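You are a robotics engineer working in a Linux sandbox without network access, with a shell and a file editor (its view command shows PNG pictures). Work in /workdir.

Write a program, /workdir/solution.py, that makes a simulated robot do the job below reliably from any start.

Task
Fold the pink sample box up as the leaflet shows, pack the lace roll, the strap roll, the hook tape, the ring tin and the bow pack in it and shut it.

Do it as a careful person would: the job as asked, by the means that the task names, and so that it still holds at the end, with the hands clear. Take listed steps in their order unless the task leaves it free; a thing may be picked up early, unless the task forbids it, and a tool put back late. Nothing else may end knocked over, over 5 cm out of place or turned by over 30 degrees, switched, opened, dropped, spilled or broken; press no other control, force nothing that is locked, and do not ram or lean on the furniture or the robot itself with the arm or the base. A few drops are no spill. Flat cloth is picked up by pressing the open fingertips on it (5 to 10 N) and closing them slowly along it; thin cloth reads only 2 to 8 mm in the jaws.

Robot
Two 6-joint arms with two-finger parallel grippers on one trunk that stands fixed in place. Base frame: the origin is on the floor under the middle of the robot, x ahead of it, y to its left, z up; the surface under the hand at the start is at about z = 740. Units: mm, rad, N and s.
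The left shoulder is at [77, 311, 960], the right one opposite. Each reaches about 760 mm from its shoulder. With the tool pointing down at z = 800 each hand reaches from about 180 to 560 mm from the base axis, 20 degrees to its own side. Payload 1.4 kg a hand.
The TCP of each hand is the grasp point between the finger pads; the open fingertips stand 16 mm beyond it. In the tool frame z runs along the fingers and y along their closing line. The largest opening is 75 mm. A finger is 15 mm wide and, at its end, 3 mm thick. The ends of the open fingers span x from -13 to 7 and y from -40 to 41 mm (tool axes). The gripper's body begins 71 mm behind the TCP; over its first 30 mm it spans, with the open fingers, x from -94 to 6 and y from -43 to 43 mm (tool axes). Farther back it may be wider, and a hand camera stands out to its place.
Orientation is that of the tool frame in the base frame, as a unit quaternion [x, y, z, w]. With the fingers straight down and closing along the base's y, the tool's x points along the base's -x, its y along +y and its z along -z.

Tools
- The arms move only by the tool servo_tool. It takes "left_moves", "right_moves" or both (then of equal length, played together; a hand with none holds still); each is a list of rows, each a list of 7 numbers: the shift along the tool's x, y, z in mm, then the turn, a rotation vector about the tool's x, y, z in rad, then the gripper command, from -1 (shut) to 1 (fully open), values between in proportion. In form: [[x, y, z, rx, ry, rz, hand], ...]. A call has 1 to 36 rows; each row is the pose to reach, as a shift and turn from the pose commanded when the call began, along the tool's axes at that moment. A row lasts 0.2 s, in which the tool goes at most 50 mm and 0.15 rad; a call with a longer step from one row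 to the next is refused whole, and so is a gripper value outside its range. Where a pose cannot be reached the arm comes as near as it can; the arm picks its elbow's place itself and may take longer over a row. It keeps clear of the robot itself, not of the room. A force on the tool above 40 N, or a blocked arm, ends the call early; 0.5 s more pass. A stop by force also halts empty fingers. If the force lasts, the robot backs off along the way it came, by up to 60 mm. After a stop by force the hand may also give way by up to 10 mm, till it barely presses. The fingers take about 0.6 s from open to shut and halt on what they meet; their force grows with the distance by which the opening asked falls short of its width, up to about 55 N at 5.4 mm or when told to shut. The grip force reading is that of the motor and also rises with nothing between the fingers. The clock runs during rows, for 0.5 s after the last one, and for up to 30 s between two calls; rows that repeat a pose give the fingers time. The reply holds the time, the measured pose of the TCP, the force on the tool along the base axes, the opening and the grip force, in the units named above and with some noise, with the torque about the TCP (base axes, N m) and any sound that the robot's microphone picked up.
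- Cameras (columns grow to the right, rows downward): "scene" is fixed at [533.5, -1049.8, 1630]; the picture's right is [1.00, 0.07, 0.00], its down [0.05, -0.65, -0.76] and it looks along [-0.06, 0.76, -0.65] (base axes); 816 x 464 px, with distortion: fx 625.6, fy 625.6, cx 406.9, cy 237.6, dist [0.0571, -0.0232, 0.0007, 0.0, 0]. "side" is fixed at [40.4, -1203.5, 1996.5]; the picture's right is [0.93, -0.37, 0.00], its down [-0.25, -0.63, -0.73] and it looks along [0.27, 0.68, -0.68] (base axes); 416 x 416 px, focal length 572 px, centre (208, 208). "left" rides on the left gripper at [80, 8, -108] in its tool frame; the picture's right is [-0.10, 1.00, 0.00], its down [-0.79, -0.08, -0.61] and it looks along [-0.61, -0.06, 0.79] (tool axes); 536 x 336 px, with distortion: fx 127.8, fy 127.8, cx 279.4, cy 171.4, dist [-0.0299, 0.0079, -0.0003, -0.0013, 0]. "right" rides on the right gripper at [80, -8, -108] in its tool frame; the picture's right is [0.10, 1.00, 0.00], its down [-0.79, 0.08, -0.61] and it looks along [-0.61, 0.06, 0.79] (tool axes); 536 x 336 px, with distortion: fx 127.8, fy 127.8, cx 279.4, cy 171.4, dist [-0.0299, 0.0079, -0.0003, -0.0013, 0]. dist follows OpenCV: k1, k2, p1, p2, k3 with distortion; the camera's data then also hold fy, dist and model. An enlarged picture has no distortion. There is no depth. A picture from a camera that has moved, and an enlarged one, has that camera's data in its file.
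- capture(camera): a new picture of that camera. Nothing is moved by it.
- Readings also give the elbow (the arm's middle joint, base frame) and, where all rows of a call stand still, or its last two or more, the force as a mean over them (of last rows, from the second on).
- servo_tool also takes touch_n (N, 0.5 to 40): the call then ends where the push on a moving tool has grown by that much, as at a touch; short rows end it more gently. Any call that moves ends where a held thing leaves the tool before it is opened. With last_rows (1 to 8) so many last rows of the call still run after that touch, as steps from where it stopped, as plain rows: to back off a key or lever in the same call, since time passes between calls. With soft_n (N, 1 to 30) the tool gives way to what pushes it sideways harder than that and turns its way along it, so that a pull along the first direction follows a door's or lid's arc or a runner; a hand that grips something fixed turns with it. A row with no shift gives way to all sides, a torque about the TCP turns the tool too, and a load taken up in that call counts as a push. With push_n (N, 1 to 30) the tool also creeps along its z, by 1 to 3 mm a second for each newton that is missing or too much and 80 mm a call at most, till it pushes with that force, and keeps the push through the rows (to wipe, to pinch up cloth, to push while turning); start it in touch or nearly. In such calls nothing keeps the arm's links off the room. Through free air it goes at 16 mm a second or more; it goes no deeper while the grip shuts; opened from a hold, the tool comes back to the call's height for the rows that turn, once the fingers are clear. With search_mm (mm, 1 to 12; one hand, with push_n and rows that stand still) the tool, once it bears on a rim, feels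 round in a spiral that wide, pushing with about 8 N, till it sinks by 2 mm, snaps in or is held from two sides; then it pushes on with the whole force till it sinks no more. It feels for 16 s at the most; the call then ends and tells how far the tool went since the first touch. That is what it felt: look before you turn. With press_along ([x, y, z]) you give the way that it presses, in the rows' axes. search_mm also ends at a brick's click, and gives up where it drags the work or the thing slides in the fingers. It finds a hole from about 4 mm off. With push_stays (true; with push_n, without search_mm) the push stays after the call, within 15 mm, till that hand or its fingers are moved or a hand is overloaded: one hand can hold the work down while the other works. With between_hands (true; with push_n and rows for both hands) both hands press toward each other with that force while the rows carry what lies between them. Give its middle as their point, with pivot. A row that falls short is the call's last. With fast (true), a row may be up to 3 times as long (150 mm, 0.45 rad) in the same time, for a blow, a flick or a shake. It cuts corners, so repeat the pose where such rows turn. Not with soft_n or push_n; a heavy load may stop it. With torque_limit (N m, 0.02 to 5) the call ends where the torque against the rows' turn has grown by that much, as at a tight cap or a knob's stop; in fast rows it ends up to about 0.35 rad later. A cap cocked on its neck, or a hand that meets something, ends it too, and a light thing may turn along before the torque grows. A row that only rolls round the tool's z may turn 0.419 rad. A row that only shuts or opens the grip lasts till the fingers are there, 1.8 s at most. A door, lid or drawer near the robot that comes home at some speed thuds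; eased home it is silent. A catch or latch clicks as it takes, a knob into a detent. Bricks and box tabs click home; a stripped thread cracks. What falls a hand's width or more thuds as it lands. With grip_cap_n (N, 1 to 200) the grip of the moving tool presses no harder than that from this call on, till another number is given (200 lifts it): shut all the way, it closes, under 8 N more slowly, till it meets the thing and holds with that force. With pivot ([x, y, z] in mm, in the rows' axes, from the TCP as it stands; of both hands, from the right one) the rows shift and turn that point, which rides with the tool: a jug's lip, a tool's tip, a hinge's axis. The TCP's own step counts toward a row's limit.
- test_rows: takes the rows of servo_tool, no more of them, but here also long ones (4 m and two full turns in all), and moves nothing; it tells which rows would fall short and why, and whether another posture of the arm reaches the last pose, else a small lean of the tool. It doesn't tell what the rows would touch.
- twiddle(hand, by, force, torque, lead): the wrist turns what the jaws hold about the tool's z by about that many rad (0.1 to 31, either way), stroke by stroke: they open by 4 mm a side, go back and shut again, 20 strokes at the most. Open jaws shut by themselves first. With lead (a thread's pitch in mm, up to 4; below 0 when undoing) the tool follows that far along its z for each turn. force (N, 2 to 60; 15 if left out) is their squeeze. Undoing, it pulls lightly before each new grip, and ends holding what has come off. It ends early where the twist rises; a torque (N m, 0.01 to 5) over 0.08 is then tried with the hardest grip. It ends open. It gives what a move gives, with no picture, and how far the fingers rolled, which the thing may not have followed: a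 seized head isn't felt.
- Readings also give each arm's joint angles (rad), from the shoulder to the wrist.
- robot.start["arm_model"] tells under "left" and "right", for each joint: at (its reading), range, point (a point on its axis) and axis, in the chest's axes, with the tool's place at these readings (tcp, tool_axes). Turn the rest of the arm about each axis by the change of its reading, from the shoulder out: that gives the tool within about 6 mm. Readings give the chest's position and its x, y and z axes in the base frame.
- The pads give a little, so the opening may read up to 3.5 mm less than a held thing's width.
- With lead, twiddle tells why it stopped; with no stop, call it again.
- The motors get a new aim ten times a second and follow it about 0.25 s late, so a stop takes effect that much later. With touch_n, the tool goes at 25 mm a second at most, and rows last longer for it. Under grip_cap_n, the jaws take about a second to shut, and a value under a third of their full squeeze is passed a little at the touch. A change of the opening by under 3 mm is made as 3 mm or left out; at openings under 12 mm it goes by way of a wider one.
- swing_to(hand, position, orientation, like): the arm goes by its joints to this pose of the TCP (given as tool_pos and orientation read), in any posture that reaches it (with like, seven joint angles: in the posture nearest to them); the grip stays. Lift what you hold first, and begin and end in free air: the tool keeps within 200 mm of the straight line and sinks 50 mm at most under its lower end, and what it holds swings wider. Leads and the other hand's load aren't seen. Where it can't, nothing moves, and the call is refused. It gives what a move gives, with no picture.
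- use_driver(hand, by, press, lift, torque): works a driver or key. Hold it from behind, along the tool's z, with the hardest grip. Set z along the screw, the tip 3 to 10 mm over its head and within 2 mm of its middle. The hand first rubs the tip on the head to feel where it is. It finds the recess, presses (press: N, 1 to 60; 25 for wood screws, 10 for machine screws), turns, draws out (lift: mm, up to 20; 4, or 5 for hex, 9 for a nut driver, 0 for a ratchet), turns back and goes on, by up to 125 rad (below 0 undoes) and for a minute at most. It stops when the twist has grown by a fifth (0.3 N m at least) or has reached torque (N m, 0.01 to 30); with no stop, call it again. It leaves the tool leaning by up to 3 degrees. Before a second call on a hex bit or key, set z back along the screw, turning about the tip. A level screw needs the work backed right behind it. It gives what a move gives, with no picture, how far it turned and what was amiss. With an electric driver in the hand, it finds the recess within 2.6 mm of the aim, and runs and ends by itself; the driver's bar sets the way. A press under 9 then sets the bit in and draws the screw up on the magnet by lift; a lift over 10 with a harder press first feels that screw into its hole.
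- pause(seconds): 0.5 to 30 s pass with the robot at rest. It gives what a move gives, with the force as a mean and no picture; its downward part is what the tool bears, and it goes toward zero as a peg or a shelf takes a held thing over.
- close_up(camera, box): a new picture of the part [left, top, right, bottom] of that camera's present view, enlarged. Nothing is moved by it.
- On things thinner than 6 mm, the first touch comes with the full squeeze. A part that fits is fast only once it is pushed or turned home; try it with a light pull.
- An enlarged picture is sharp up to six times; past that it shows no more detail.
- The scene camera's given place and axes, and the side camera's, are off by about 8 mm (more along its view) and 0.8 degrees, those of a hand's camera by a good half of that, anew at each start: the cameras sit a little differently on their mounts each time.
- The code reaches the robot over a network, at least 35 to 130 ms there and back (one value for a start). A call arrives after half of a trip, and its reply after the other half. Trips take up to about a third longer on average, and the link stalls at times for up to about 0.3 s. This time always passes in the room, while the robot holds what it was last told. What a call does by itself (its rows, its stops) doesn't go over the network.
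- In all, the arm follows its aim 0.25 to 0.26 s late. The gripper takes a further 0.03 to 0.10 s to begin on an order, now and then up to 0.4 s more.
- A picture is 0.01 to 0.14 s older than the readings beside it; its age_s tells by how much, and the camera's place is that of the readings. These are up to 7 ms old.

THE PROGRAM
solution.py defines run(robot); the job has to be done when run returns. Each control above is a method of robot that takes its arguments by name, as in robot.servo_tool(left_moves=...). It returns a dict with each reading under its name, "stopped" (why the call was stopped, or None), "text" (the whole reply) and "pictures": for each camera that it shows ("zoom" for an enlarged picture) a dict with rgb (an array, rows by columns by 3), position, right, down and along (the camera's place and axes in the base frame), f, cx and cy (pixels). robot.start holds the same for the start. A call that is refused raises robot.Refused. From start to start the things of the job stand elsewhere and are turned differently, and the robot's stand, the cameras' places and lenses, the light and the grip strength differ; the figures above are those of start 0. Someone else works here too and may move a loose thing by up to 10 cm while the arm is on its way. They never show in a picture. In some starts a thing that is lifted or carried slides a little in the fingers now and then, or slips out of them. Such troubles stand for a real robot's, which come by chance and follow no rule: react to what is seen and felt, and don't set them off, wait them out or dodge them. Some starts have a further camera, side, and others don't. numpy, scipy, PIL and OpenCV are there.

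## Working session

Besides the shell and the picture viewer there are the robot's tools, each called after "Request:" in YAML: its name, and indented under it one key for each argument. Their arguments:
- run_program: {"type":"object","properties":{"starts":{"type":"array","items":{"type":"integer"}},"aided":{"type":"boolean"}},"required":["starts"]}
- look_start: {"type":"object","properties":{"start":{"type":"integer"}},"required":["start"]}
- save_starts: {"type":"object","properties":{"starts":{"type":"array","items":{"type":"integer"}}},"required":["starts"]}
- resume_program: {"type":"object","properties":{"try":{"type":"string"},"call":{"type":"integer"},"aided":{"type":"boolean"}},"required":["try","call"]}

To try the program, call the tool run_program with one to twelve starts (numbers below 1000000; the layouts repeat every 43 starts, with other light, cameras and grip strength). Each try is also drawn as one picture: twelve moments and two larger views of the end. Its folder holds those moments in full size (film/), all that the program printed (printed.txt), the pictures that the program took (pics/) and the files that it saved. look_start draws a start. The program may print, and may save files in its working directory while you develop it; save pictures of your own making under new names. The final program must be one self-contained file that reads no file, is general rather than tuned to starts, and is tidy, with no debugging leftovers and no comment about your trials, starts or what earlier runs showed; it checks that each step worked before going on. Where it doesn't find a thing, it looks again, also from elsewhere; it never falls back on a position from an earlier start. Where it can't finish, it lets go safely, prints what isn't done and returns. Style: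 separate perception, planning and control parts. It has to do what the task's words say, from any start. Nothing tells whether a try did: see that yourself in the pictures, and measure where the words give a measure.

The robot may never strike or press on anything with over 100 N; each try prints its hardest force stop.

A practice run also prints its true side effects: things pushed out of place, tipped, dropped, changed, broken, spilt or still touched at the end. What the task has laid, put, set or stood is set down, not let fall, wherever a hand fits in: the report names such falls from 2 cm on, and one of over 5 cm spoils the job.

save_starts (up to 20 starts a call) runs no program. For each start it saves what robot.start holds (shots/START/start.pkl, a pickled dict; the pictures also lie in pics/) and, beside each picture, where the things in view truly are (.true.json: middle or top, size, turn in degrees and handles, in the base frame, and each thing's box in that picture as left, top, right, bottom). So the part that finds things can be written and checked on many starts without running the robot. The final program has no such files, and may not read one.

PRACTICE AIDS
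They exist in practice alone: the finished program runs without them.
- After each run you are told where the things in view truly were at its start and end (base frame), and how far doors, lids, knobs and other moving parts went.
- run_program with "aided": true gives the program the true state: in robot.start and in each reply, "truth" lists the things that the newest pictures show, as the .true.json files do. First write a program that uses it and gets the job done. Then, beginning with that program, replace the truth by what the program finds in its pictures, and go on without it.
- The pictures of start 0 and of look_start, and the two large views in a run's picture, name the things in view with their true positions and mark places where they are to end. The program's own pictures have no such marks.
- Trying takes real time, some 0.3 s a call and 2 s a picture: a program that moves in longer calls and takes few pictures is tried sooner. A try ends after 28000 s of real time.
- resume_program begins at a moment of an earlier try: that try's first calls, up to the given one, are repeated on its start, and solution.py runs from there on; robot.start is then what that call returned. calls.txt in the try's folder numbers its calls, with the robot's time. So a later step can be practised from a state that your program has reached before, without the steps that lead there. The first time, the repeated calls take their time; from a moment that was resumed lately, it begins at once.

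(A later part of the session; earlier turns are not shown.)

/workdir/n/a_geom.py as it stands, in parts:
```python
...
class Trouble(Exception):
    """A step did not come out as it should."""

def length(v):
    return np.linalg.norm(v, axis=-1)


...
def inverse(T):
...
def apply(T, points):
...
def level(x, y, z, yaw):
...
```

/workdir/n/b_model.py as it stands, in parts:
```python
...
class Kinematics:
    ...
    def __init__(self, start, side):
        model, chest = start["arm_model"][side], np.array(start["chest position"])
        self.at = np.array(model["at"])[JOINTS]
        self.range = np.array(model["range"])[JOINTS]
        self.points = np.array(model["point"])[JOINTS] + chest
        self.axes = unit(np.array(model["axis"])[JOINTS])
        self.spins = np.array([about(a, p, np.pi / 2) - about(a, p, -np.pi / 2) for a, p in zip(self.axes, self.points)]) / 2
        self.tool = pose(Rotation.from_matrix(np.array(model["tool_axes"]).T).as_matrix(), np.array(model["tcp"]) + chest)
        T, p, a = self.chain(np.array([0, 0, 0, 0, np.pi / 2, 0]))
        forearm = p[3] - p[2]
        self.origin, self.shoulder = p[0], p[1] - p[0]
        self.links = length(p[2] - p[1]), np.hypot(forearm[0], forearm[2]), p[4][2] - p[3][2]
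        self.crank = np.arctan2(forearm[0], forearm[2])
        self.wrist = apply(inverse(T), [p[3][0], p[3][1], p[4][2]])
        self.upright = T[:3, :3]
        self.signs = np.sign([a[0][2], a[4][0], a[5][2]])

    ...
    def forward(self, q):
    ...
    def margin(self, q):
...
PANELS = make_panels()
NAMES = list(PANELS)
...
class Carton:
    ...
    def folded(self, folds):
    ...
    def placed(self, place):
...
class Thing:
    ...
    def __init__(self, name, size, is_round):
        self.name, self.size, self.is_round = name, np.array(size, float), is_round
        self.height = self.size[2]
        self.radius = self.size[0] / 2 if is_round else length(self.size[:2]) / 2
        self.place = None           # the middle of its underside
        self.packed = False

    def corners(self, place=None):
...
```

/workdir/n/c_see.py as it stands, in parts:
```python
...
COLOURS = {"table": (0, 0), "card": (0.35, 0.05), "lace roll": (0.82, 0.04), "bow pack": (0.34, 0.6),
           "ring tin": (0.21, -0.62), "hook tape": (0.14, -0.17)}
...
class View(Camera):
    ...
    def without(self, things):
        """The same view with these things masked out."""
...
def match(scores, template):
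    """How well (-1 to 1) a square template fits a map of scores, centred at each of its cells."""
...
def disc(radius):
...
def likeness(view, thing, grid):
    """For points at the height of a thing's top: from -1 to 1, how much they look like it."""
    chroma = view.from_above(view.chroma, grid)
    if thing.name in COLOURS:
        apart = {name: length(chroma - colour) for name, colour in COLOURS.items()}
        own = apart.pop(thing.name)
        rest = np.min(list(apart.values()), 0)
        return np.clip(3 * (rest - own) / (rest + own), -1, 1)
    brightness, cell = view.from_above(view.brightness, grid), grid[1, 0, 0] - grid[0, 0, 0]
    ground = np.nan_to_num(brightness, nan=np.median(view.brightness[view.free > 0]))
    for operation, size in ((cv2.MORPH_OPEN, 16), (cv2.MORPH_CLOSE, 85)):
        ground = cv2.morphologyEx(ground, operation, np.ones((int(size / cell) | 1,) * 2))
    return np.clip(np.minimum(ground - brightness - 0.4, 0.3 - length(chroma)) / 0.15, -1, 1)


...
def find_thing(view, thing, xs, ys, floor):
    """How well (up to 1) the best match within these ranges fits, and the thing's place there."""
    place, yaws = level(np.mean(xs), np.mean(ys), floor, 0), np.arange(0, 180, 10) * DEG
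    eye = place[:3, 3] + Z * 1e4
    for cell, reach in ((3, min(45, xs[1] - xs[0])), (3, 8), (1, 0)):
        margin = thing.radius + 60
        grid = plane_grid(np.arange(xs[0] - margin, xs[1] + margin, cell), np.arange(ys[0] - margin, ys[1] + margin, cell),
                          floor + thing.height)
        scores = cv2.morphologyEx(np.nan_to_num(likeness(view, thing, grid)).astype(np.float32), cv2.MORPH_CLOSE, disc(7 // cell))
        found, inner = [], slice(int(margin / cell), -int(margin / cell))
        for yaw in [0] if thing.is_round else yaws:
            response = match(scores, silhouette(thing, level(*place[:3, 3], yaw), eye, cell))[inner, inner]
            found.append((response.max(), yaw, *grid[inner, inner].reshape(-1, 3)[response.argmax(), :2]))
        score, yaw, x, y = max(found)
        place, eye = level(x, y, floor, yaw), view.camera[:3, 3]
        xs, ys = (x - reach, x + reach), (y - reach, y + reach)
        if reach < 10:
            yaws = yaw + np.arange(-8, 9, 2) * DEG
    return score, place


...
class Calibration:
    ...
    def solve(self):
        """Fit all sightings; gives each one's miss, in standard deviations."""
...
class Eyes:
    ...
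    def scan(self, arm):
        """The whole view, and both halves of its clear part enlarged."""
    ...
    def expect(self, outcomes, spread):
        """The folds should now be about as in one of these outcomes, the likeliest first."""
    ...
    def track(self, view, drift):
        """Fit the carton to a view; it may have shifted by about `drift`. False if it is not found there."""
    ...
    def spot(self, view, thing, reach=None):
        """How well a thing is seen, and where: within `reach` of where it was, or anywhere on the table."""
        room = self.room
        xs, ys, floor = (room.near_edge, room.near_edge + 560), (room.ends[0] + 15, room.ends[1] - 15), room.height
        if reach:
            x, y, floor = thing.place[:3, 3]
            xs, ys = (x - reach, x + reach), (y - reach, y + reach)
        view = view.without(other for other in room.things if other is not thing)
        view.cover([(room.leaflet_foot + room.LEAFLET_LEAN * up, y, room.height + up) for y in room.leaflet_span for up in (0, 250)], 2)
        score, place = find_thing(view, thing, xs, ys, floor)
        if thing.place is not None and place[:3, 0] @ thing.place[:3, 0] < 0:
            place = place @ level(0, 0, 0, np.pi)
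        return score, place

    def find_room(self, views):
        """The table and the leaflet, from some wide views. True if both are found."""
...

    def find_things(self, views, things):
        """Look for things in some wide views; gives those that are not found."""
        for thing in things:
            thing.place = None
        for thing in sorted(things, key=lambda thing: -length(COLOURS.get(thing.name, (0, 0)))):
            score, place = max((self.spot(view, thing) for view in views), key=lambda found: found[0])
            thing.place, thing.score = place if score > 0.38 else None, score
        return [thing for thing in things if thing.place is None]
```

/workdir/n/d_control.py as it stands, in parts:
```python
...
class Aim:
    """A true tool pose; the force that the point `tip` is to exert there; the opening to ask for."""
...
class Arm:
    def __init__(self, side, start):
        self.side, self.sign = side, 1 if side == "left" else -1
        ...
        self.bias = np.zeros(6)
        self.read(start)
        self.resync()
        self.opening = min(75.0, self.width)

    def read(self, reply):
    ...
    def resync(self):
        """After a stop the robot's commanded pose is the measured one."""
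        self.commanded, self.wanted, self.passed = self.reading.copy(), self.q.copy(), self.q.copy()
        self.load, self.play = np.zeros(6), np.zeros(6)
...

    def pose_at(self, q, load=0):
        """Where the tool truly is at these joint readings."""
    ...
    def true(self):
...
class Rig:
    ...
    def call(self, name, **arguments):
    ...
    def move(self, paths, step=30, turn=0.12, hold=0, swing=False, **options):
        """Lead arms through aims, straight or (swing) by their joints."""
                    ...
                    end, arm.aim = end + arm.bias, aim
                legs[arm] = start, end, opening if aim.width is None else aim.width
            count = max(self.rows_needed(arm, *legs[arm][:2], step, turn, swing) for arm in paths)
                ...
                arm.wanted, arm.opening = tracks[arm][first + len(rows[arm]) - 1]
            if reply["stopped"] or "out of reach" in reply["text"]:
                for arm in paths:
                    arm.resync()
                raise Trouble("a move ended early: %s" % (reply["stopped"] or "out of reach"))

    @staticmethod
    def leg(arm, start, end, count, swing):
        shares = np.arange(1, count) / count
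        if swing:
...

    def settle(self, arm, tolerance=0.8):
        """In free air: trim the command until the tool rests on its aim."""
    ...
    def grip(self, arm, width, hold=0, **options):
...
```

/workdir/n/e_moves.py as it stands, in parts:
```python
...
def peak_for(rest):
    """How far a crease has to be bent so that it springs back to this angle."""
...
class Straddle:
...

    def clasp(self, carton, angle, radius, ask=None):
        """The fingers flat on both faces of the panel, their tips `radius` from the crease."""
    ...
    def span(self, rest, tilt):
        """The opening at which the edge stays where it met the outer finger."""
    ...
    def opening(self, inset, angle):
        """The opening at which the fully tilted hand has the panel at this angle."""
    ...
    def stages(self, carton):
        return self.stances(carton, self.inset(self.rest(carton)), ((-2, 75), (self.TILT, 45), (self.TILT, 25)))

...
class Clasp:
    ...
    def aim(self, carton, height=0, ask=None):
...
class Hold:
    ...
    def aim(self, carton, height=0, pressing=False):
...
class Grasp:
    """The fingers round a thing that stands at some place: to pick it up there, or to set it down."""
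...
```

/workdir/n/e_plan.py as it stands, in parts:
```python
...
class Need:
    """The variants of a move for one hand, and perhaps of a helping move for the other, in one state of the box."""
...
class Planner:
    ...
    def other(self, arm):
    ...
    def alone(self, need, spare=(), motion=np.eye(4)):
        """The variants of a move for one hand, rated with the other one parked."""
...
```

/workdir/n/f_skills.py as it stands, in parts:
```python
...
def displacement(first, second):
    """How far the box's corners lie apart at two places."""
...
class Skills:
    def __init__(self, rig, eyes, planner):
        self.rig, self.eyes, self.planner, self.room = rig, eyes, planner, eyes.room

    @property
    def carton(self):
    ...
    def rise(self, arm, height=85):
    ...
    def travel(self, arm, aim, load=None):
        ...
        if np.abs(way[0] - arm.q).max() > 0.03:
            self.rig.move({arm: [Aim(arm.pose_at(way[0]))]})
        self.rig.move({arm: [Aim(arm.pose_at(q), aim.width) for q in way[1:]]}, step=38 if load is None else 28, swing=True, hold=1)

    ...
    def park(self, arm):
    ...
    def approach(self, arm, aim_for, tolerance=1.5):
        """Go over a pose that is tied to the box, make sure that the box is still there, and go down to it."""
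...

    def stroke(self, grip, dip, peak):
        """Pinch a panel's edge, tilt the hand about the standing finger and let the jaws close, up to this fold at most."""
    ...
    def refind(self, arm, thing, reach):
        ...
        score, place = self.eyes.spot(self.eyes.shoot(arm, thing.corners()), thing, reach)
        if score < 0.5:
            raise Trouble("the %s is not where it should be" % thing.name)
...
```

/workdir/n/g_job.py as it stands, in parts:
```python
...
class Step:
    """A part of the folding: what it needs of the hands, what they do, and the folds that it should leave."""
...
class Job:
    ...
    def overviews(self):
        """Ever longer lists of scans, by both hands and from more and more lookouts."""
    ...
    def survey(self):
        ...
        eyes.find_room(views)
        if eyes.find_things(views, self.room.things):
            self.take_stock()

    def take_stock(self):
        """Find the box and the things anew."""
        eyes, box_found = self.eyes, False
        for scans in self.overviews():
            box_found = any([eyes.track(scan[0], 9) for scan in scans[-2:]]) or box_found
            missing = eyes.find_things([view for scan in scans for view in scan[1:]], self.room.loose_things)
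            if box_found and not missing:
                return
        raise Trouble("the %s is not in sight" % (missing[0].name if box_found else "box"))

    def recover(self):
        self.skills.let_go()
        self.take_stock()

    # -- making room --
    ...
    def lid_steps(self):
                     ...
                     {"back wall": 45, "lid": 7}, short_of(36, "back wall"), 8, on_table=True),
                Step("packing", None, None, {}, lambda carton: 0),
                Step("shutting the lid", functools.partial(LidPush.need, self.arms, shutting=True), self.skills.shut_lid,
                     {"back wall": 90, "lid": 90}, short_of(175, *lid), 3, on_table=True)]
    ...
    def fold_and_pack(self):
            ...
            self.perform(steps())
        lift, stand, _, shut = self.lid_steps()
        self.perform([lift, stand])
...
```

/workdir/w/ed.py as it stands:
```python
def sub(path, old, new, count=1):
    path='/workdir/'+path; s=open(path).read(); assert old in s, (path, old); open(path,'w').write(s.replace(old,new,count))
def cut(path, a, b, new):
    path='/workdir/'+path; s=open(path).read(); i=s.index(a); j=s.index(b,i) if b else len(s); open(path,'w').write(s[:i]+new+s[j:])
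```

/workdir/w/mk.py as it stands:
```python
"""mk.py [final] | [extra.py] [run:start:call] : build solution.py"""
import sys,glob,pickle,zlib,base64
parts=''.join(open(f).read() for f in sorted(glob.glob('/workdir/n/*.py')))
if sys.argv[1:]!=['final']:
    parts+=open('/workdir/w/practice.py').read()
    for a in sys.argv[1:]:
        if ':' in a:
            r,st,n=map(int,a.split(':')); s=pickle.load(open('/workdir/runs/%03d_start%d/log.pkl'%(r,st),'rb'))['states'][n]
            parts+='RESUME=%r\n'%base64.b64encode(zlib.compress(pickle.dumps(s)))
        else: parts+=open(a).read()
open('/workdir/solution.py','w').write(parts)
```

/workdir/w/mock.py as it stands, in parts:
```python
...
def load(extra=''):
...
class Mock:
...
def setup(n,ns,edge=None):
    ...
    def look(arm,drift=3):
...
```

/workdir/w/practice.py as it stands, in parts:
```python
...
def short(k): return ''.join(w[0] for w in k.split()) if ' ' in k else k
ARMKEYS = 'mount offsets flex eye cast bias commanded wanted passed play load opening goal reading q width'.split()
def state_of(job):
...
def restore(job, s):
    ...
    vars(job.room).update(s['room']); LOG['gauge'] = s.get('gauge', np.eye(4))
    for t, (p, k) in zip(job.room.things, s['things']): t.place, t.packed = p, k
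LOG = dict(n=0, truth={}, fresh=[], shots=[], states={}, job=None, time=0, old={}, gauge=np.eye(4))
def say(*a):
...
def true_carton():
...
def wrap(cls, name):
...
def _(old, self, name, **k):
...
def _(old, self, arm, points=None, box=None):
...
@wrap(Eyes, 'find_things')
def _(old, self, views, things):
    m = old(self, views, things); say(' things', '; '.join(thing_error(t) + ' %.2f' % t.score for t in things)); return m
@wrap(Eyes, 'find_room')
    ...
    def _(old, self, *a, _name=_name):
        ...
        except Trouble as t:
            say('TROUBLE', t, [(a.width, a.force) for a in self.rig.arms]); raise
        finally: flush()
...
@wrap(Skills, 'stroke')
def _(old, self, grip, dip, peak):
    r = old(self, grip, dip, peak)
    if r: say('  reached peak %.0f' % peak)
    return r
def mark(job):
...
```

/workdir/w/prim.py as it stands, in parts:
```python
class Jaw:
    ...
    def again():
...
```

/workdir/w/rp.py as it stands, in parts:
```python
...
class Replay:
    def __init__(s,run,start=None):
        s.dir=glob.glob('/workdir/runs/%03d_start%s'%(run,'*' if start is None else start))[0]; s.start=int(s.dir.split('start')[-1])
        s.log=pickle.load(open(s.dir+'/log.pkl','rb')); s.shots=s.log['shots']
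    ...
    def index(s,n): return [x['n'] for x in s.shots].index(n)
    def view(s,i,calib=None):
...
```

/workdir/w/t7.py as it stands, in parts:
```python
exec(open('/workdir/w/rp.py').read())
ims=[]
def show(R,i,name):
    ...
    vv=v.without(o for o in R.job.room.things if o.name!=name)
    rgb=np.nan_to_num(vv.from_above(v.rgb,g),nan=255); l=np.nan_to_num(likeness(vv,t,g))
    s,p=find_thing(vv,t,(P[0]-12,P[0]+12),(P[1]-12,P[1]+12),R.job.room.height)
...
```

View /workdir/w/m.png

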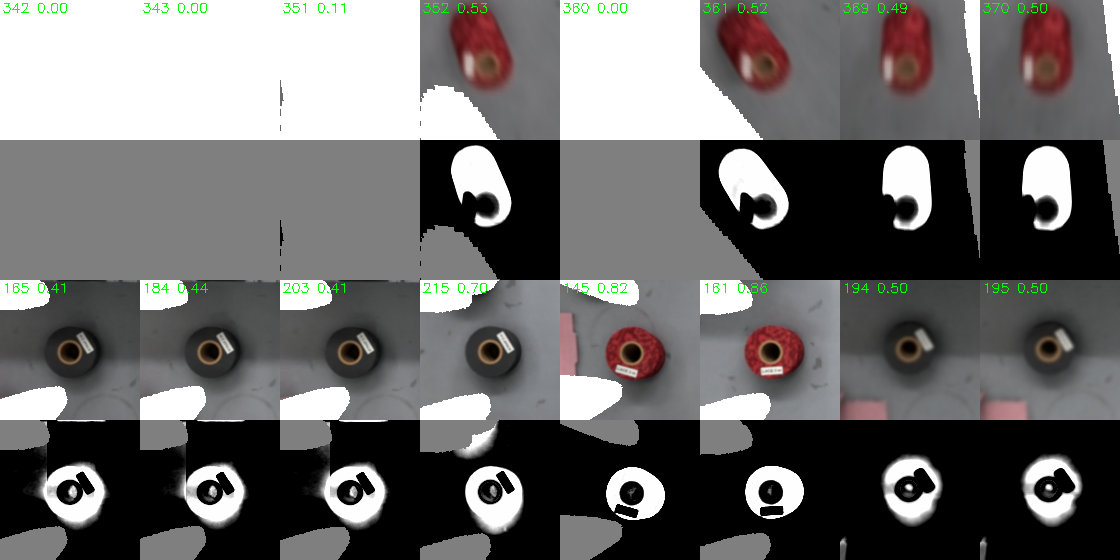

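```bash
cd /workdir; python3 - <<'E'
exec(open('/workdir/w/ed.py').read())
sub('n/c_see.py','''    """For points at the height of a thing's top: from -1 to 1, how much they look like it."""''','''    """For points at the height of a thing's top: maps, from -1 to 1, of how much they look like it."""''')
sub('n/c_see.py','return np.clip(3 * (rest - own) / (rest + own), -1, 1)','return [3 * (rest - own) / (rest + own)]')
sub('n/c_see.py','''    return np.clip(np.minimum(ground - brightness - 0.4, 0.3 - length(chroma)) / 0.15, -1, 1)''','''    return [np.minimum(ground - brightness - darker, 0.3 - length(chroma)) / 0.1 for darker in (0.4, 0.55, 0.7)]''')
sub('n/c_see.py','''        scores = cv2.morphologyEx(np.nan_to_num(likeness(view, thing, grid)).astype(np.float32), cv2.MORPH_CLOSE, disc(7 // cell))
''','''        maps = [cv2.morphologyEx(np.float32(np.nan_to_num(np.clip(scores, -1, 1))), cv2.MORPH_CLOSE, disc(7 // cell))
                for scores in likeness(view, thing, grid)]
''')
sub('n/c_see.py','''        for yaw in [0] if thing.is_round else yaws:
''','''        for scores, yaw in itertools.product(maps, [0] if thing.is_round else yaws):
''')
cut('n/c_see.py','    def find_things(self',None,'''    def find_things(self, views, things, reach=None):
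        """Look for things in some wide views, anywhere or within reach of where they were; gives those not found."""
        missing = []
        for thing in sorted(things, key=lambda thing: -length(COLOURS.get(thing.name, (0, 0)))):
            score, place = max((self.spot(view, thing, reach) for view in views), key=lambda found: found[0])
            thing.score = score
            if score > 0.4:
                thing.place = place
            else:
                missing.append(thing)
        return missing
''')
sub('n/c_see.py','''        view = view.without(other for other in room.things if other is not thing)
''','''        view = view.without(other for other in room.things if other is not thing and (other.packed or thing.name not in COLOURS))
''')
sub('n/c_see.py','''        if reach:
            x, y, floor''','''        if reach and thing.place is not None:
            x, y, floor''')
sub('w/practice.py','''def _(old, self, views, things):
    m = old(self, views, things); say''','''def _(old, self, views, things, reach=None):
    m = old(self, views, things, reach); say''')
sub('w/practice.py',"    if reach:\n        t = copy","    if reach and reach < 50:\n        t = copy")
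sub('w/t7.py',"l=np.nan_to_num(likeness(vv,t,g))","l=np.nan_to_num(np.clip(likeness(vv,t,g)[-2:][0],-1,1))")
E
cat > w/t8.py <<'E'
exec(open('/workdir/w/rp.py').read())
import time
for run,start in [(56,3),(56,5),(56,19),(57,0),(57,3),(57,8)]:
    R=Replay(run,start); last=R.shots[-1]['state']; truth=R.shots[[i for i,s in enumerate(R.shots) if s['n']<70][-1]]['truth']
    vs=[R.view(i,last) for i in (1,2,4,5,7,8,10,11)]; LOG['truth']=truth; R.eyes.carton=true_carton(); t0=time.process_time()
    R.eyes.find_room(vs)
    for t in R.job.room.things: t.place=None
    R.eyes.find_things(vs,R.job.room.things)
    R.eyes.find_things(vs[:4],R.job.room.things,115)
for n in (342,351,360,369):
    i=R.index(n); vs=[R.view(k) for k in (i,i+1,i+3,i+4)]; R.eyes.find_things(vs,R.job.room.things)
E
OMP_NUM_THREADS=1 python3 w/t8.py | cut -c1-170; OMP_NUM_THREADS=1 python3 w/t7.py
```

```text
20/0s  room True 215.02806329179566 [-630.  565.] 609.0280632917957 [-342   78] [[-0.01, -0.03], [-0.02, -0.02]]
20/0s  things lace [-2.5  0.4] 0.78; strap [-1.6  0.4] 0.71; hook [ 2.3 -0.7] 0.88; ring [ 2.  -1.9] 0.80; bow [1.4 0.4] -1 0.90
20/0s  things lace [ 1.5 -0.6] 0.62; strap [-1.6  0.4] 0.71; hook [ 2.3 -0.7] 0.88; ring [ 2.5 -2.4] 0.79; bow [3.2 0.2] -1 0.86
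20/0s  room True 315.87706061998824 [-570.   622.5] 727.8770606199882 [-153  264] [[-0.04, 0.05], [-0.03, 0.01]]
20/0s  things lace [ 0.9 -1.2] 0.57; strap [ 1.3 -0.1] 0.84; hook [-3.9  0.8] 0.91; ring [-2.9  1.5] 0.74; bow [-2.6 -0.6] 1 0.84
20/0s  things lace [ 5.9 -1.2] 0.41; strap [ 2.3 -7.1] 0.66; hook [-1.9  0.8] 0.86; ring [0.6 0. ] 0.63; bow [-0.8 -0.8] -1 0.79
18/0s  room True 306.8972721540406 [-520.  675.] 694.8972721540406 [-93 321] [[0.02, -0.03], [-0.02, -0.01]]
18/0s  things lace [-0.8  0.9] 0.77; strap [-3.3 -0.7] 0.81; hook [-165.3  -18.5] 0.79; ring [0.9 0.9] 0.73; bow [-2.7 -2.7] 2 0.78
18/0s  things lace [ 0.2 -1.1] 0.71; strap [-3.3 -0.7] 0.09; hook [-165.3  -18.5] 0.78; ring [1.4 1.4] 0.73; bow [0.1 0.1] 4 0.73
19/0s  room True 314.81406091396445 [-562.5  630. ] 686.8140609139645 [-90 306] [[-0.01, -0.06], [-0.01, -0.08]]
19/0s  things lace [-2.   0.3] 0.66; strap [-5.2 -0.5] 0.73; hook [-2.9  3.2] 0.67; ring [ 4.5 -1.4] 0.68; bow [ 2.7 -0.7] 1 0.86
19/0s  things lace [0.  3.3] 0.60; strap [-1.2  0.5] 0.67; hook [3.1 2.2] 0.54; ring [ 5.  -4.9] 0.41; bow [4.5 0.1] 3 0.67
19/0s  room True 212.70636821327582 [-630.  565.] 608.7063682132758 [-342   78] [[-0.01, -0.03], [-0.02, -0.02]]
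19/0s  things lace [-2.6  0.7] 0.78; strap [-1.6  0.7] 0.72; hook [2.3 0.6] 0.88; ring [ 3.1 -0.5] 0.80; bow [1.5 1.7] -1 0.90
19/0s  things lace [ 0.4 -0.3] 0.63; strap [-1.6  0.7] 0.72; hook [2.3 0.6] 0.88; ring [ 2.6 -0. ] 0.79; bow [4.3 2.6] -1 0.86
18/0s  room True 264.51455520526633 [-475.  715.] 662.5145552052663 [-93 324] [[-0.01, -0.02], [-0.02, -0.02]]
18/0s  things lace [-3.8 -4.5] 0.55; strap [-0.9 -3.5] 0.79; hook [-0.6  1.7] 0.92; ring [-0.2  2.9] 0.73; bow [-2.1 -0.3] -1 0.90
18/0s  things lace [-3.8 -4.5] 0.10; strap [ 1.1 -4.5] 0.79; hook [-0.6  1.7] 0.92; ring [0.3 3.4] 0.74; bow [-0.2  1.5] -1 0.88
347/0s  things lace [-11.8  -7.5] 0.20; strap [ 0.1 -4.5] 0.77; hook [-0.6  1.7] 0.92; ring [0.8 2.9] 0.74; bow [-1.1  0.7] -1 0.88
356/0s  things lace [ 1.2 -6.5] 0.53; strap [-2.9 -4.5] 0.78; hook [-1.6  0.7] 0.47; ring [-2.2  0.9] 0.72; bow [-2.1  0.7] -1 0.91
365/0s  things lace [-4.8 -7.5] 0.54; strap [-0.9 -5.5] 0.73; hook [-0.6  0.7] 0.94; ring [-1.2  1.9] 0.84; bow [-1.1  0.7] 1 0.89
374/0s  things lace [ 0.2 -5.5] 0.52; strap [ 0.1 -2.5] 0.88; hook [-0.6  3.7] 0.86; ring [-0.2  4.9] 0.70; bow [-1.1  2.7] 1 0.88
[341, 342, 343, 350, 351, 352, 359, 360, 361, 368, 369, 370]
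```

View /workdir/w/m.png

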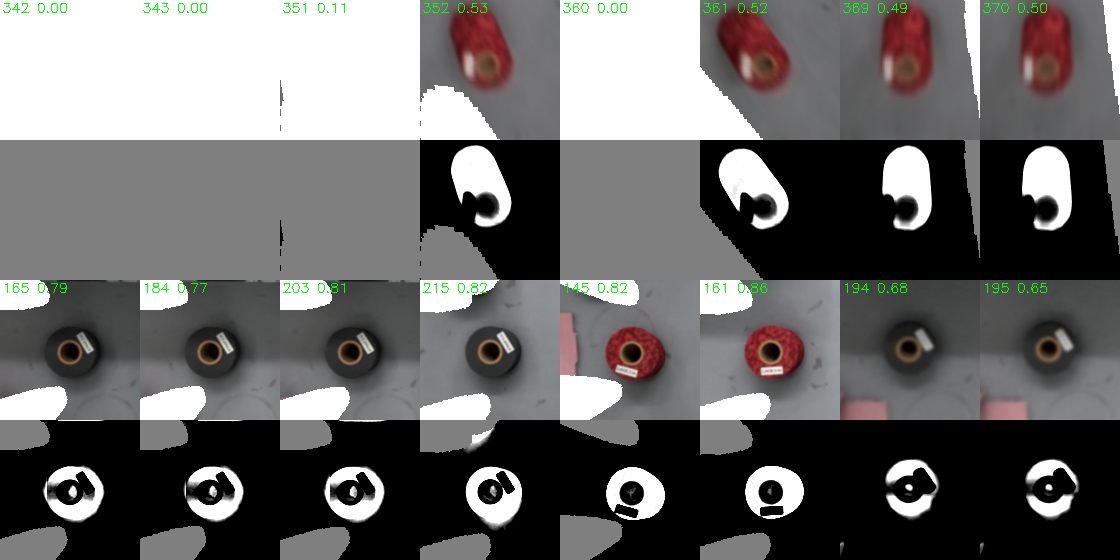

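```bash
cd /workdir; python3 - <<'E'
exec(open('/workdir/w/ed.py').read())
sub('n/c_see.py','''        view = view.without(other for other in room.things if other is not thing and (other.packed or thing.name not in COLOURS))
''','''        view = view.without(other for other in room.things if other is not thing and other.seen)
''')
cut('n/c_see.py','    def find_things(self',None,'''    def find_things(self, views, reach=None):
        """Look for the things that are not seen yet: anywhere, or within reach of where they were. True if none is left."""
        for thing in sorted(self.room.things, key=lambda thing: -length(COLOURS.get(thing.name, (0, 0)))):
            if not thing.seen:
                score, place = max((self.spot(view, thing, reach) for view in views), key=lambda found: found[0])
                thing.score = score
                if score > 0.42:
                    thing.place, thing.seen = place, True
        return all(thing.seen for thing in self.room.things)
''')
sub('n/b_model.py','''        self.packed = False
''','''        self.seen = self.packed = False
''')
sub('w/practice.py','''def _(old, self, views, things, reach=None):
    m = old(self, views, things, reach); say''','''def _(old, self, views, reach=None):
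    things = [t for t in self.room.things if not t.seen]; m = old(self, views, reach); say''')
sub('w/practice.py',"t.place, t.packed = p, k","t.place, t.packed, t.seen = p, k, p is not None")
# job
sub('n/g_job.py','''        if eyes.find_things(views, self.room.things):
            self.take_stock()
''','''        if not eyes.find_things(views):
            self.take_stock()
        for thing in self.room.things:
            if thing.place is None:
                raise Trouble("the %s is not in sight" % thing.name)
''')
cut('n/g_job.py','    def take_stock','    def recover','''    def take_stock(self):
        """Find the box and the loose things anew. A thing that stays hidden is taken to be where it was seen last."""
        eyes, box_found = self.eyes, False
        for thing in self.room.loose_things:
            thing.seen = False
        for scans in self.overviews():
            box_found = any([eyes.track(scan[0], 9) for scan in scans[-2:]]) or box_found
            views = [view for scan in scans for view in scan[1:]]
            if (eyes.find_things(views, 125) or len(scans) > 4 and eyes.find_things(views)) and box_found:
                return
        if not box_found:
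            raise Trouble("the box is not in sight")

''')
sub('n/g_job.py','''        Step("packing", None, None, {}, lambda carton: 0),
''','',1) if False else None
sub('n/g_job.py','''                Step("packing", None, None, {}, lambda carton: 0),
''','')
sub('n/g_job.py','lift, stand, _, shut =','lift, stand, shut =')
# control
sub('n/a_geom.py','''def length(v):''','''class Slip(Trouble):
    """Something has left the fingers."""


def length(v):''')
sub('n/d_control.py','''        self.resync()
        self.opening = min(75.0, self.width)
''','''        self.resync()
        self.opening, self.adrift = min(75.0, self.width), False
''')
sub('n/d_control.py','''        """After a stop the robot's commanded pose is the measured one."""
''','''        """Take the measured pose for the commanded one, as the robot does (to within some mm) at a stop."""
''')
sub('n/d_control.py','''            if reply["stopped"] or "out of reach" in reply["text"]:
                for arm in paths:
                    arm.resync()
                raise Trouble("a move ended early: %s" % (reply["stopped"] or "out of reach"))
''','''            if reply["stopped"] or "out of reach" in reply["text"]:
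                reason = reply["stopped"] or "out of reach"
                for arm in paths:
                    arm.adrift = True
                    if reply["stopped"]:
                        arm.resync()
                raise (Slip if "left the tool" in reason else Trouble)("a move fell short: " + reason)
''')
sub('n/d_control.py','''                legs[arm] = start, end,''','''                    if arm.kin.solve(arm.kin.forward(end))[1] < -0.06:
                        raise Trouble("the %s arm does not reach so far" % arm.side)
                legs[arm] = start, end,''')
sub('n/d_control.py','''    def settle(self''','''    def anchor(self, arm):
        """In free air, after a move that fell short: have the robot and the arm's model agree on the commanded pose again."""
        if arm.adrift:
            arm.adrift, target = False, arm.reading.copy()
            try:
                self.call("swing_to", hand=arm.side, position=target[:3, 3].tolist(), like=np.insert(arm.q, 2, 0).tolist(),
                          orientation=Rotation.from_matrix(target[:3, :3]).as_quat().tolist())
            except self.robot.Refused:
                target = arm.reading.copy()
            arm.resync()
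            arm.commanded = target

    def settle(self''')
# skills
sub('n/f_skills.py','''            self.rig.move({arm: [Aim(arm.pose_at(way[0]))]})
''','''            self.rig.move({arm: [Aim(arm.pose_at(way[0]))]}, hold=2 * arm.adrift)
        if load is None:
            self.rig.anchor(arm)
''')
cut('n/f_skills.py','    def stroke(self','    def clasp(self','''    def lift_off(self, grip, stand, tilt):
        """Open the jaws over a standing finger, then take the hand up."""
        rig, arm = self.rig, grip.arm
        rig.move({arm: [stand(tilt, 75, ask=75)] * 3}, step=8)
        rig.move({arm: [stand(tilt, 75, 0), stand(tilt - 4, 75, 0, height=8), stand(0, 75, 0, height=32)]}, step=22, turn=0.1, hold=1)
        rig.anchor(arm)

    def stroke(self, grip, dip, squeeze, peak):
        """Pinch a panel's edge, tilt the hand about the standing finger and let the jaws close, up to this fold at most.

        Gives "skidded" if the standing finger gave way, "reached" if the fold got to the peak, else None.
        """
        rig, arm, carton, press = self.rig, grip.arm, self.carton, grip.press
        rest, outcome = grip.rest(carton), None
        inset, tilt = grip.inset(rest), grip.TILT
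        least = grip.opening(inset, peak)

        def stand(tilt, width, press=press, ask=None, height=0):
            return grip.stand(carton, tilt, inset, height, width, press, ask)

        rig.move({arm: [stand(-dip, 75, 0, 75, 6 + dip)]}, step=15, hold=1)
        rig.settle(arm)
        rig.move({arm: [stand(-dip, 75, 0), stand(-dip, 75)]}, step=10, hold=1)
        with contextlib.suppress(Slip):
            rig.move({arm: [stand(-dip, grip.span(rest, 0), ask=least - 1.5)]}, hold=4, grip_cap_n=squeeze * grip.effort)
            slack = arm.width - grip.span(rest, 0)
            if slack < -12 and rest < 25:
                tilt, outcome = 0, "skidded"
            else:
                rig.move({arm: [stand(t, max(least, grip.span(rest, t) + slack)) for t in np.linspace(0, tilt, 9)]}, step=12, turn=0.08)
                if rest > 14:
                    rig.move({arm: [stand(tilt, arm.width)]}, step=8, hold=5)
                outcome = "reached" if arm.width < least + 2 else None
        self.lift_off(grip, stand, tilt)
        self.eyes.expect([{panel: (rest + more) / len(grip.panels) for panel in grip.panels} for more in (22, 0, 36, 50)], 8)
        self.look(arm, 6)
        return outcome

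    def raise_panel(self, grip, enough, peak):
        """Bend a panel up from the table, stroke by stroke, until it stays at this angle."""
        arm, misses, dip = grip.arm, 0, 3
        self.park(self.rig.other(arm))
        start = self.approach(arm, lambda carton: grip.stand(carton, 0, grip.inset(grip.rest(carton)), 30, 75, ask=75), 3)
        while grip.rest(self.carton) < enough and misses < 3 and displacement(start.place, self.carton.place) < 30:
            before = grip.rest(self.carton)
            outcome = self.stroke(grip, dip if before < 8 else 2, self.squeeze, peak)
            gain = grip.rest(self.carton) - before
            if outcome == "skidded":
                dip, self.squeeze = 7 - dip, max(11, self.squeeze - 1.5)
            elif gain < 10 and before < 30:
                self.squeeze = min(19, self.squeeze + 1.5)
            elif outcome == "reached":
                peak += np.clip((enough + 3 - grip.rest(self.carton)) / 0.66, 0, 12)
            misses += gain < 4
        self.rise(arm)

    def overfold(self, grip, wanted):
        """Press a standing panel so far over that it springs back to this angle."""
        rig, arm, tilt, peak = self.rig, grip.arm, grip.TILT, peak_for(wanted) + 12
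        ears = [name for name in NAMES if PANELS[name].parent == grip.name]
        self.park(rig.other(arm))
        self.approach(arm, lambda carton: grip.stand(carton, 10, grip.inset(grip.rest(carton)), 45, 75, ask=75), 3)
        for _ in range(3):
            carton = self.carton
            inset = grip.inset(grip.rest(carton))

            def stand(tilt, width, press=grip.press, ask=None, height=0):
                return grip.stand(carton, tilt, inset, height, width, press, width if ask is None else ask)

            flush, tilts = grip.opening(inset, 90 + tilt), np.linspace(10, tilt, 7)
            rig.move({arm: [stand(10, 75, 0, height=6)]}, step=15, hold=1)
            rig.settle(arm)
            rig.move({arm: [stand(10, 75, 0), stand(10, 75)]}, step=10, hold=1)
            with contextlib.suppress(Slip):
                rig.move({arm: list(map(stand, tilts, np.linspace(70, flush, 7)))}, step=8, turn=0.06, grip_cap_n=30)
                widths = np.linspace(flush, grip.opening(inset, peak), 4)[1:]
                rig.move({arm: [stand(tilt, width, ask=width - 2) for width in np.repeat(widths, 2)]}, step=8, hold=16)
            rig.move({arm: list(map(stand, tilts[::-1], np.linspace(32, 75, 7)))}, step=8, turn=0.08)
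            self.lift_off(grip, stand, 10)
            self.eyes.expect([{grip.name: wanted - less, **dict.fromkeys(ears, -4)} for less in (0, 14)], [8] + [5] * len(ears))
            rest = grip.rest(self.look(arm, 6))
            if rest > wanted - 3:
                break
            peak += min(8, (wanted - rest) / 0.66)
        self.rise(arm)

''')
sub('n/f_skills.py','''planner, eyes.room
''','''planner, eyes.room
        self.squeeze = 15           # on a flat panel's edge: enough to lift it, too little to make the standing finger skid
''')
sub('n/f_skills.py','if score < 0.5:','if score < 0.42:')
sub('n/f_skills.py','        thing.place = place\n\n    def transfer','        thing.place, thing.seen = place, True\n\n    def transfer')
sub('n/e_moves.py',"((-2, 75), (self.TILT, 45), (self.TILT, 25))","((-5, 75), (self.TILT, 45), (self.TILT, 25))")
sub('w/practice.py','''def _(old, self, grip, dip, peak):
    r = old(self, grip, dip, peak)
    if r: say('  reached peak %.0f' % peak)
    return r''','''def _(old, self, grip, dip, squeeze, peak):
    n = LOG['n']; r = old(self, grip, dip, squeeze, peak)
    say('  stroke dip %d sq %.0f peak %.0f' % (dip, squeeze, peak), r, ' '.join(w for k, w, _ in LOG['moves'] if k > n and not w.startswith('7') ), 'true %.0f' % grip.rest(true_carton()) if true_carton() else '')
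    return r
@wrap(Rig, 'move')
def _(old, self, paths, **k):
    try: return old(self, paths, **k)
    finally:
        for a in paths:
            P = inverse(LOG['job'].skills.carton.place)
            LOG['moves'] = LOG['moves'][-15:] + [(LOG['n'], '%.1f/%.0f' % (a.width, a.squeeze), '%d %s tip %s aim %s F %s ask %.0f w %.1f/%.0f' % (
                LOG['n'], a.side[0], apply(P @ a.true(), a.aim.tip).round(), apply(P @ a.aim.tool, a.aim.tip).round(), (P[:3, :3] @ a.force).round(), a.opening, a.width, a.squeeze))]''')
sub('w/practice.py',"say('TROUBLE', t, [(a.width, a.force) for a in self.rig.arms]); raise","say('TROUBLE', str(t)[:100]); [say('      ', m[2]) for m in LOG['moves'][-3:]]; raise")
sub('w/practice.py',"LOG = dict(n=0,","LOG = dict(moves=[], n=0,")
sub('w/practice.py',"ARMKEYS = 'mount","ARMKEYS = 'adrift mount")
sub('w/t8.py',"t.place=None\n    R.eyes.find_things(vs,R.job.room.things)\n    R.eyes.find_things(vs[:4],R.job.room.things,115)","t.place=None; t.seen=False\n    R.eyes.find_things(vs)")
cut('w/t8.py','for n in (342',None,'')
E
OMP_NUM_THREADS=1 python3 w/t8.py | grep things | cut -c1-170; grep -n "swing_to\|def " w/mock.py | head -30
```

```text
20/0s  things lace [-2.5  0.4] 0.78; strap [-1.6  0.4] 0.71; hook [ 2.3 -0.7] 0.88; ring [ 2.  -1.9] 0.80; bow [1.4 0.4] -1 0.90
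20/0s  things lace [ 0.9 -1.2] 0.57; strap [ 1.3 -0.1] 0.84; hook [-3.9  0.8] 0.91; ring [-1.9  0.5] 0.74; bow [-2.6 -0.6] 1 0.84
18/0s  things lace [-0.8  0.9] 0.77; strap [-3.3 -0.7] 0.81; hook [-0.3  2.5] 0.78; ring [0.9 0.9] 0.73; bow [-2.7 -2.7] 2 0.78
19/0s  things lace [-2.   0.3] 0.66; strap [-5.2 -0.5] 0.73; hook [ 2.1 -0.8] 0.76; ring [ 4.5 -1.4] 0.68; bow [ 2.7 -0.7] 1 0.86
19/0s  things lace [-2.6  0.7] 0.78; strap [-1.6  0.7] 0.72; hook [2.3 0.6] 0.88; ring [ 3.1 -0.5] 0.80; bow [1.5 1.7] -1 0.90
18/0s  things lace [-3.8 -4.5] 0.55; strap [-0.9 -3.5] 0.79; hook [-0.6  1.7] 0.92; ring [-0.2  2.9] 0.73; bow [-2.1 -0.3] -1 0.90
4:def load(extra=''):
6:def truth(n):
13:    def __init__(s,n):
15:    def servo_tool(s,**k):
27:    def pause(s,seconds): s.r['time_s']+=seconds; return dict(s.r,stopped=None,text='time_s')
28:def setup(n,ns,edge=None):
34:    def look(arm,drift=3):
38:    def transfer(pick,put):
42:    def lock(*a):
```

```bash
cd /workdir; python3 - <<'E'
exec(open('/workdir/w/ed.py').read())
sub('n/d_control.py','if arm.kin.solve(arm.kin.forward(end))[1] < -0.06:','if arm.kin.margin(end) < -0.02:')
sub('n/b_model.py','''        self.crank = np.arctan2(forearm[0], forearm[2])
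''','''        self.crank = np.arctan2(forearm[0], forearm[2])
        self.range[2, 0] = np.arccos(0.97) - self.crank         # the elbow is never quite stretched
''')
E
cat > w/lg.py <<'E'
"""lg.py run [start|all] [from] [to] : compact log"""
import sys,glob,re
run=int(sys.argv[1]); st=sys.argv[2] if len(sys.argv)>2 and sys.argv[2]!='all' else '*'
lo=int(sys.argv[3]) if len(sys.argv)>3 else 0; hi=int(sys.argv[4]) if len(sys.argv)>4 else 1e9
for d in sorted(glob.glob('/workdir/runs/%03d_start%s'%(run,st))):
    print('#####',d.split('/')[-1]); out=''
    for l in open(d+'/log.txt'):
        head,_,t=l.rstrip().partition(' '); n=int(head.split('/')[0]); t=t.strip()
        if not lo<=n<=hi or re.match(r'blank . True|== state|room',t): continue
        if t.startswith('see'):
            m=re.match(r'see (.) (BAD)? ?(\S+) \((.*?)\) (.*?) ?\| ?(?:err \[(.*?)\] (\S+) (.*?))? ?\S+s$',t)
            if not m: out+=' ?'+t; continue
            e=[float(x) for x in (m[6] or '0 0 0').split()]; big=[w for w in (m[8] or '').split() if abs(int(w.split(':')[1]))>4]
            q=m[3].split('/')
            out+=' {%s%s%s%s%s}'%('BAD ' if m[2] else '',m[5],' E%.0f,%.0f,%s'%(e[0],e[1],m[7]) if max(map(abs,e[:2]))>4.5 or abs(float(m[7] or 0))>1.8 else '',' !'+','.join(big) if big else '',' q'+m[3] if float(q[0])<0.78 or float(q[2])>0.12 else '')
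        elif t.startswith('stroke'): out+=' '+t.replace('stroke ','').replace(' None','').replace('dip ','d').replace(' sq ','s').replace(' peak ','p').replace('true ','=')+';'
        elif t.startswith('spot'): out+=' ['+re.sub(r'\s+',' ',t[5:])+']'
        elif t.startswith('NOTE') and 'heard' in t: out+=' <'+re.sub(r"NOTE|heard|[\[\]']|:",'',t).strip()[:60]+'>'
        else:
            t=re.sub(r'name=|side=|Straddle|\.0\b','',t).replace('lean=','L').replace('along=','A').replace('turn=','T').replace('tilt=','t').replace('spot=','')
            out+='\n%d %s'%(n,re.sub(r'\s+',' ',t)[:170])
    print(out.replace(' {}','.'))
    p=open(d+'/printed.txt').read()
    if 'Traceback' in p: print(p[p.index('Traceback'):][-900:])
E
python3 w/mk.py; OMP_NUM_THREADS=1 timeout 500 python3 w/mock.py 8 2>&1 | tail -4 | cut -c1-200; python3 w/mk.py
```

```text
  File "sol", line 2467, in <lambda>
  File "sol", line 2571, in _
  File "sol", line 2410, in pack
Trouble: it does not get into the box
```

```bash
cd /workdir; cat w/mock.py | sed -n 28,70p; OMP_NUM_THREADS=1 timeout 500 python3 w/mock.py 8 2>&1 | grep -v "== state" | tail -50 | cut -c1-180
```

```text
def setup(n,ns,edge=None):
    m=Mock(n); job=ns['Job'](m); ns['LOG']['job']=job; th=truth(n); b=th['pink sample box']; level=ns['level']; e=job.eyes
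    e.carton=ns['Carton'](level(*b['centre'][:2],740,b['yaw']*np.pi/180))
    for t in job.room.things: t.place=level(*th[t.name]['centre'][:2],740,th[t.name]['yaw']*np.pi/180)
    try: vars(job.room).update(json.load(open('/workdir/w/rooms.json'))[str(n)])
    except Exception: job.room.near_edge=edge or 260; job.room.leaflet_foot=job.room.near_edge+400; job.room.leaflet_span=(-150,250); job.room.ends=(-520,640)
    def look(arm,drift=3):
        e.carton=e.carton.folded(e.outcomes[0]); e.outcomes=[{}]; ns['LOG']['looks']=ns['LOG'].get('looks',0)+1; return e.carton
    job.skills.look=look; job.skills.refind=lambda *a:None; job.take_stock=lambda:None
    old=job.skills.transfer
    def transfer(pick,put):
        m.shut=pick.span; old(pick,put); m.shut=3
    job.skills.transfer=transfer
    old2=job.skills.lock_front
    def lock(*a):
        m.shut=10; old2(*a); m.shut=3
    job.skills.lock_front=lock
    return m,job
if __name__=='__main__':
    ns=load(); m,job=setup(int(sys.argv[1]),ns); t=time.time()
    job.fold_and_pack(); print('cpu',time.time()-t,'calls',ns['LOG']['n'],'looks',ns['LOG']['looks'])
42/79s >> raise_panel Straddle(l name=right side side=1 lean=6 along=-56) 55 128 cost 1.5
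53/97s   stroke dip 3 sq 12 peak 128 skidded 18.1/0 
61/110s   stroke dip 2 sq 11 peak 128 skidded 20.7/0 
71/129s   stroke dip 2 sq 11 peak 128 reached 24.9/0 24.9/0 24.9/0 
73/131s >> overfold Overfold(l name=right side side=1 lean=8 along=0) 88 cost 1.0
90/164s >> fold_ear Roll(l name=right back ear side=1 lean=0 first=0) Hold(r lean=0 spot=(-40, -150) turn=120 tilt=0) cost 0.0
112/210s >> fold_ear Roll(r name=left front ear side=-1 lean=-8 first=10) Hold(l lean=0 spot=(-40, 160) turn=210 tilt=0) cost 0.6
134/254s >> fold_ear Roll(l name=left back ear side=-1 lean=0 first=10) Hold(r lean=24 spot=(-40, -150) turn=90 tilt=0) cost 0.7
156/299s best_place from cost 10.0: (array([350.,   0.]), 10) ['hook tape', 'ring tin'] 34s
156/299s >> transfer Grasp(r lean=0 turn=0) Grasp(r lean=0 turn=80) cost 0.3
175/335s >> transfer Grasp(r lean=0 turn=0) Grasp(r lean=0 turn=80) cost 0.5
194/371s >> draw Clasp(l name=right side side=1 lean=0 along=0) cost 0.0
207/396s >> fold_ear Roll(r name=right front ear side=1 lean=0 first=0) Hold(l lean=0 spot=(40, 160) turn=210 tilt=0) cost 0.0
229/440s >> raise_panel Straddle(r name=wall top side=-1 lean=0 along=12.5) 20 100 cost 0.0
243/462s   stroke dip 3 sq 11 peak 100 skidded 34.0/0 
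245/464s >> lock_front RollOver(r name=front wall side=-1 lean=0 along=-20) Hold(l lean=24 spot=(-20, 35) turn=240 tilt=0) cost 1.9
290/558s >> raise_panel Straddle(l name=right lid wing side=1 lean=12 along=0) 55 128 cost 0.7
301/580s   stroke dip 3 sq 11 peak 128 skidded 20.5/0 
309/592s   stroke dip 2 sq 11 peak 128 skidded 20.5/0 
316/608s   stroke dip 2 sq 11 peak 128 reached 20.5/0 20.5/0 20.5/0 
318/610s >> overfold Overfold(l name=right lid wing side=1 lean=16 along=0) 89 cost 0.8
332/638s best_place from cost 39.5: (array([490.,   0.]), 20) [] 5s
332/638s >> draw Clasp(r name=front wall side=-1 lean=-10 along=0) cost 0.0
344/661s >> raise_panel Straddle(l name=left lid wing side=-1 lean=0 along=-12.5) 55 128 cost 0.1
355/683s   stroke dip 3 sq 11 peak 128 skidded 20.5/0 
363/696s   stroke dip 2 sq 11 peak 128 skidded 20.5/0 
370/711s   stroke dip 2 sq 11 peak 128 reached 20.5/0 20.5/0 20.5/0 
372/713s >> overfold Overfold(l name=left lid wing side=-1 lean=0 along=0) 89 cost 0.1
386/742s >> raise_panel Straddle(l name=lid flap side=1 lean=0 along=0) 56 101.87878787878788 cost 0.2
399/764s   stroke dip 3 sq 11 peak 102 skidded 34.3/0 
404/773s   stroke dip 2 sq 11 peak 102 skidded 34.3/0 
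411/789s   stroke dip 2 sq 11 peak 102 reached 34.3/0 34.3/0 34.3/0 
413/791s >> crease_lid WingLift(l name=left lid wing side=-1 lean=-20 along=20.0 follow=0.5) Hold(r lean=12 spot=(0, 10) turn=90 tilt=0) cost 0.8
433/831s >> stand_lid LidPush(l name=back wall side=1 lean=0 along=-25) Hold(r lean=12 spot=(-20, -20) turn=150 tilt=-25) cost 1.5
packing the lace roll: the lace roll cannot be put aside; trying again
packing the lace roll: the lace roll cannot be put aside; trying again
packing the lace roll: the lace roll cannot be put aside; trying again
packing the lace roll: the lace roll cannot be put aside; trying again
packing the lace roll: the lace roll cannot be put aside; trying again
packing the lace roll: the lace roll cannot be put aside; trying again
packing the lace roll: the lace roll cannot be put aside; trying again
Traceback (most recent call last):
  File "/workdir/w/mock.py", line 48, in <module>
    job.fold_and_pack(); print('cpu',time.time()-t,'calls',ns['LOG']['n'],'looks',ns['LOG']['looks'])
    ~~~~~~~~~~~~~~~~~^^
  File "sol", line 2422, in fold_and_pack
  File "sol", line 2467, in <lambda>
  File "sol", line 2571, in _
  File "sol", line 2410, in pack
Trouble: it does not get into the box
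```

```bash
cd /workdir; cat > w/t9.py <<'E'
import sys; sys.path.insert(0,'/workdir/w'); import mock
ns=mock.load(); globals().update({k:v for k,v in ns.items() if not k.startswith('__')})
np.set_printoptions(precision=1,suppress=True)
for n in range(20):
    m,job=mock.setup(n,ns); c=job.carton.placed(level(400,0,740,0)).folded({k:90 for k in NAMES[1:]})
    for t in job.room.things:
        need=Need(c,[Grasp(arm,t,t.place,turn,lean,24) for arm in job.arms for turn in range(0,360,10 if t.is_round else 90) for lean in range(-48,49,6)])
        cost,g,_,row=job.planner.alone(need,[t])[0]
        if cost>1: print(n,t.name,t.place[:2,3],'r %.0f'%np.hypot(t.place[0,3]-77,abs(t.place[1,3])-311),'%.1f'%cost,g.arm.side,g.turn,g.lean,{k:round(v,1) for k,v in zip(Planner.FLAWS,row) if v>0.1})
E
OMP_NUM_THREADS=1 python3 w/t9.py; cat w/rooms.json | head -c 600
```

```text
{"1": {"near_edge": 219.67810355710844, "ends": [-465.0, 727.5], "leaflet_foot": 613.6781035571084, "leaflet_span": [-111.0, 303.0]}, "3": {"near_edge": 215.02806329179555, "ends": [-630.0, 565.0], "leaflet_foot": 609.0280632917955, "leaflet_span": [-342.0, 78.0]}, "5": {"near_edge": 315.87706061998813, "ends": [-570.0, 622.5], "leaflet_foot": 727.8770606199881, "leaflet_span": [-153.0, 264.0]}, "8": {"near_edge": 264.91069533738346, "ends": [-475.0, 715.0], "leaflet_foot": 664.9106953373835, "leaflet_span": [-93.0, 327.0]}, "19": {"near_edge": 306.8972721540405, "ends": [-520.0, 675.0], "leaf
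```

```bash
cd /workdir; sed -i 's/if cost>1: print/if cost>0.3: print/' w/t9.py; OMP_NUM_THREADS=1 python3 w/t9.py
```

```text
0 hook tape [ 696. -281.] r 620 0.6 right 120 -42 {}
3 hook tape [ 243. -223.] r 188 0.3 right 140 24 {}
4 bow pack [ 621. -213.] r 553 0.4 right 0 -30 {}
5 lace roll [644. 369.] r 570 0.4 left 120 -30 {}
7 ring tin [ 652. -282.] r 576 0.4 right 0 -30 {}
8 lace roll [688. 434.] r 623 0.6 left 180 -42 {}
9 strap roll [636. 362.] r 561 0.4 left 130 -30 {}
11 strap roll [222. 348.] r 150 0.5 left 100 36 {}
11 hook tape [ 214. -195.] r 180 0.8 right 20 30 {'trunk': np.float64(0.4)}
13 bow pack [ 603. -146.] r 551 0.8 right 270 -24 {}
14 bow pack [ 620. -156.] r 565 0.5 right 0 -36 {}
16 strap roll [689. 398.] r 618 0.6 left 280 -42 {}
17 lace roll [629. 360.] r 554 0.3 left 250 -24 {}
17 ring tin [ 629. -325.] r 552 0.3 right 270 -24 {}
19 strap roll [662. 398.] r 591 0.5 left 210 -36 {}
19 bow pack [ 646. -250.] r 572 0.9 right 270 -30 {}
```

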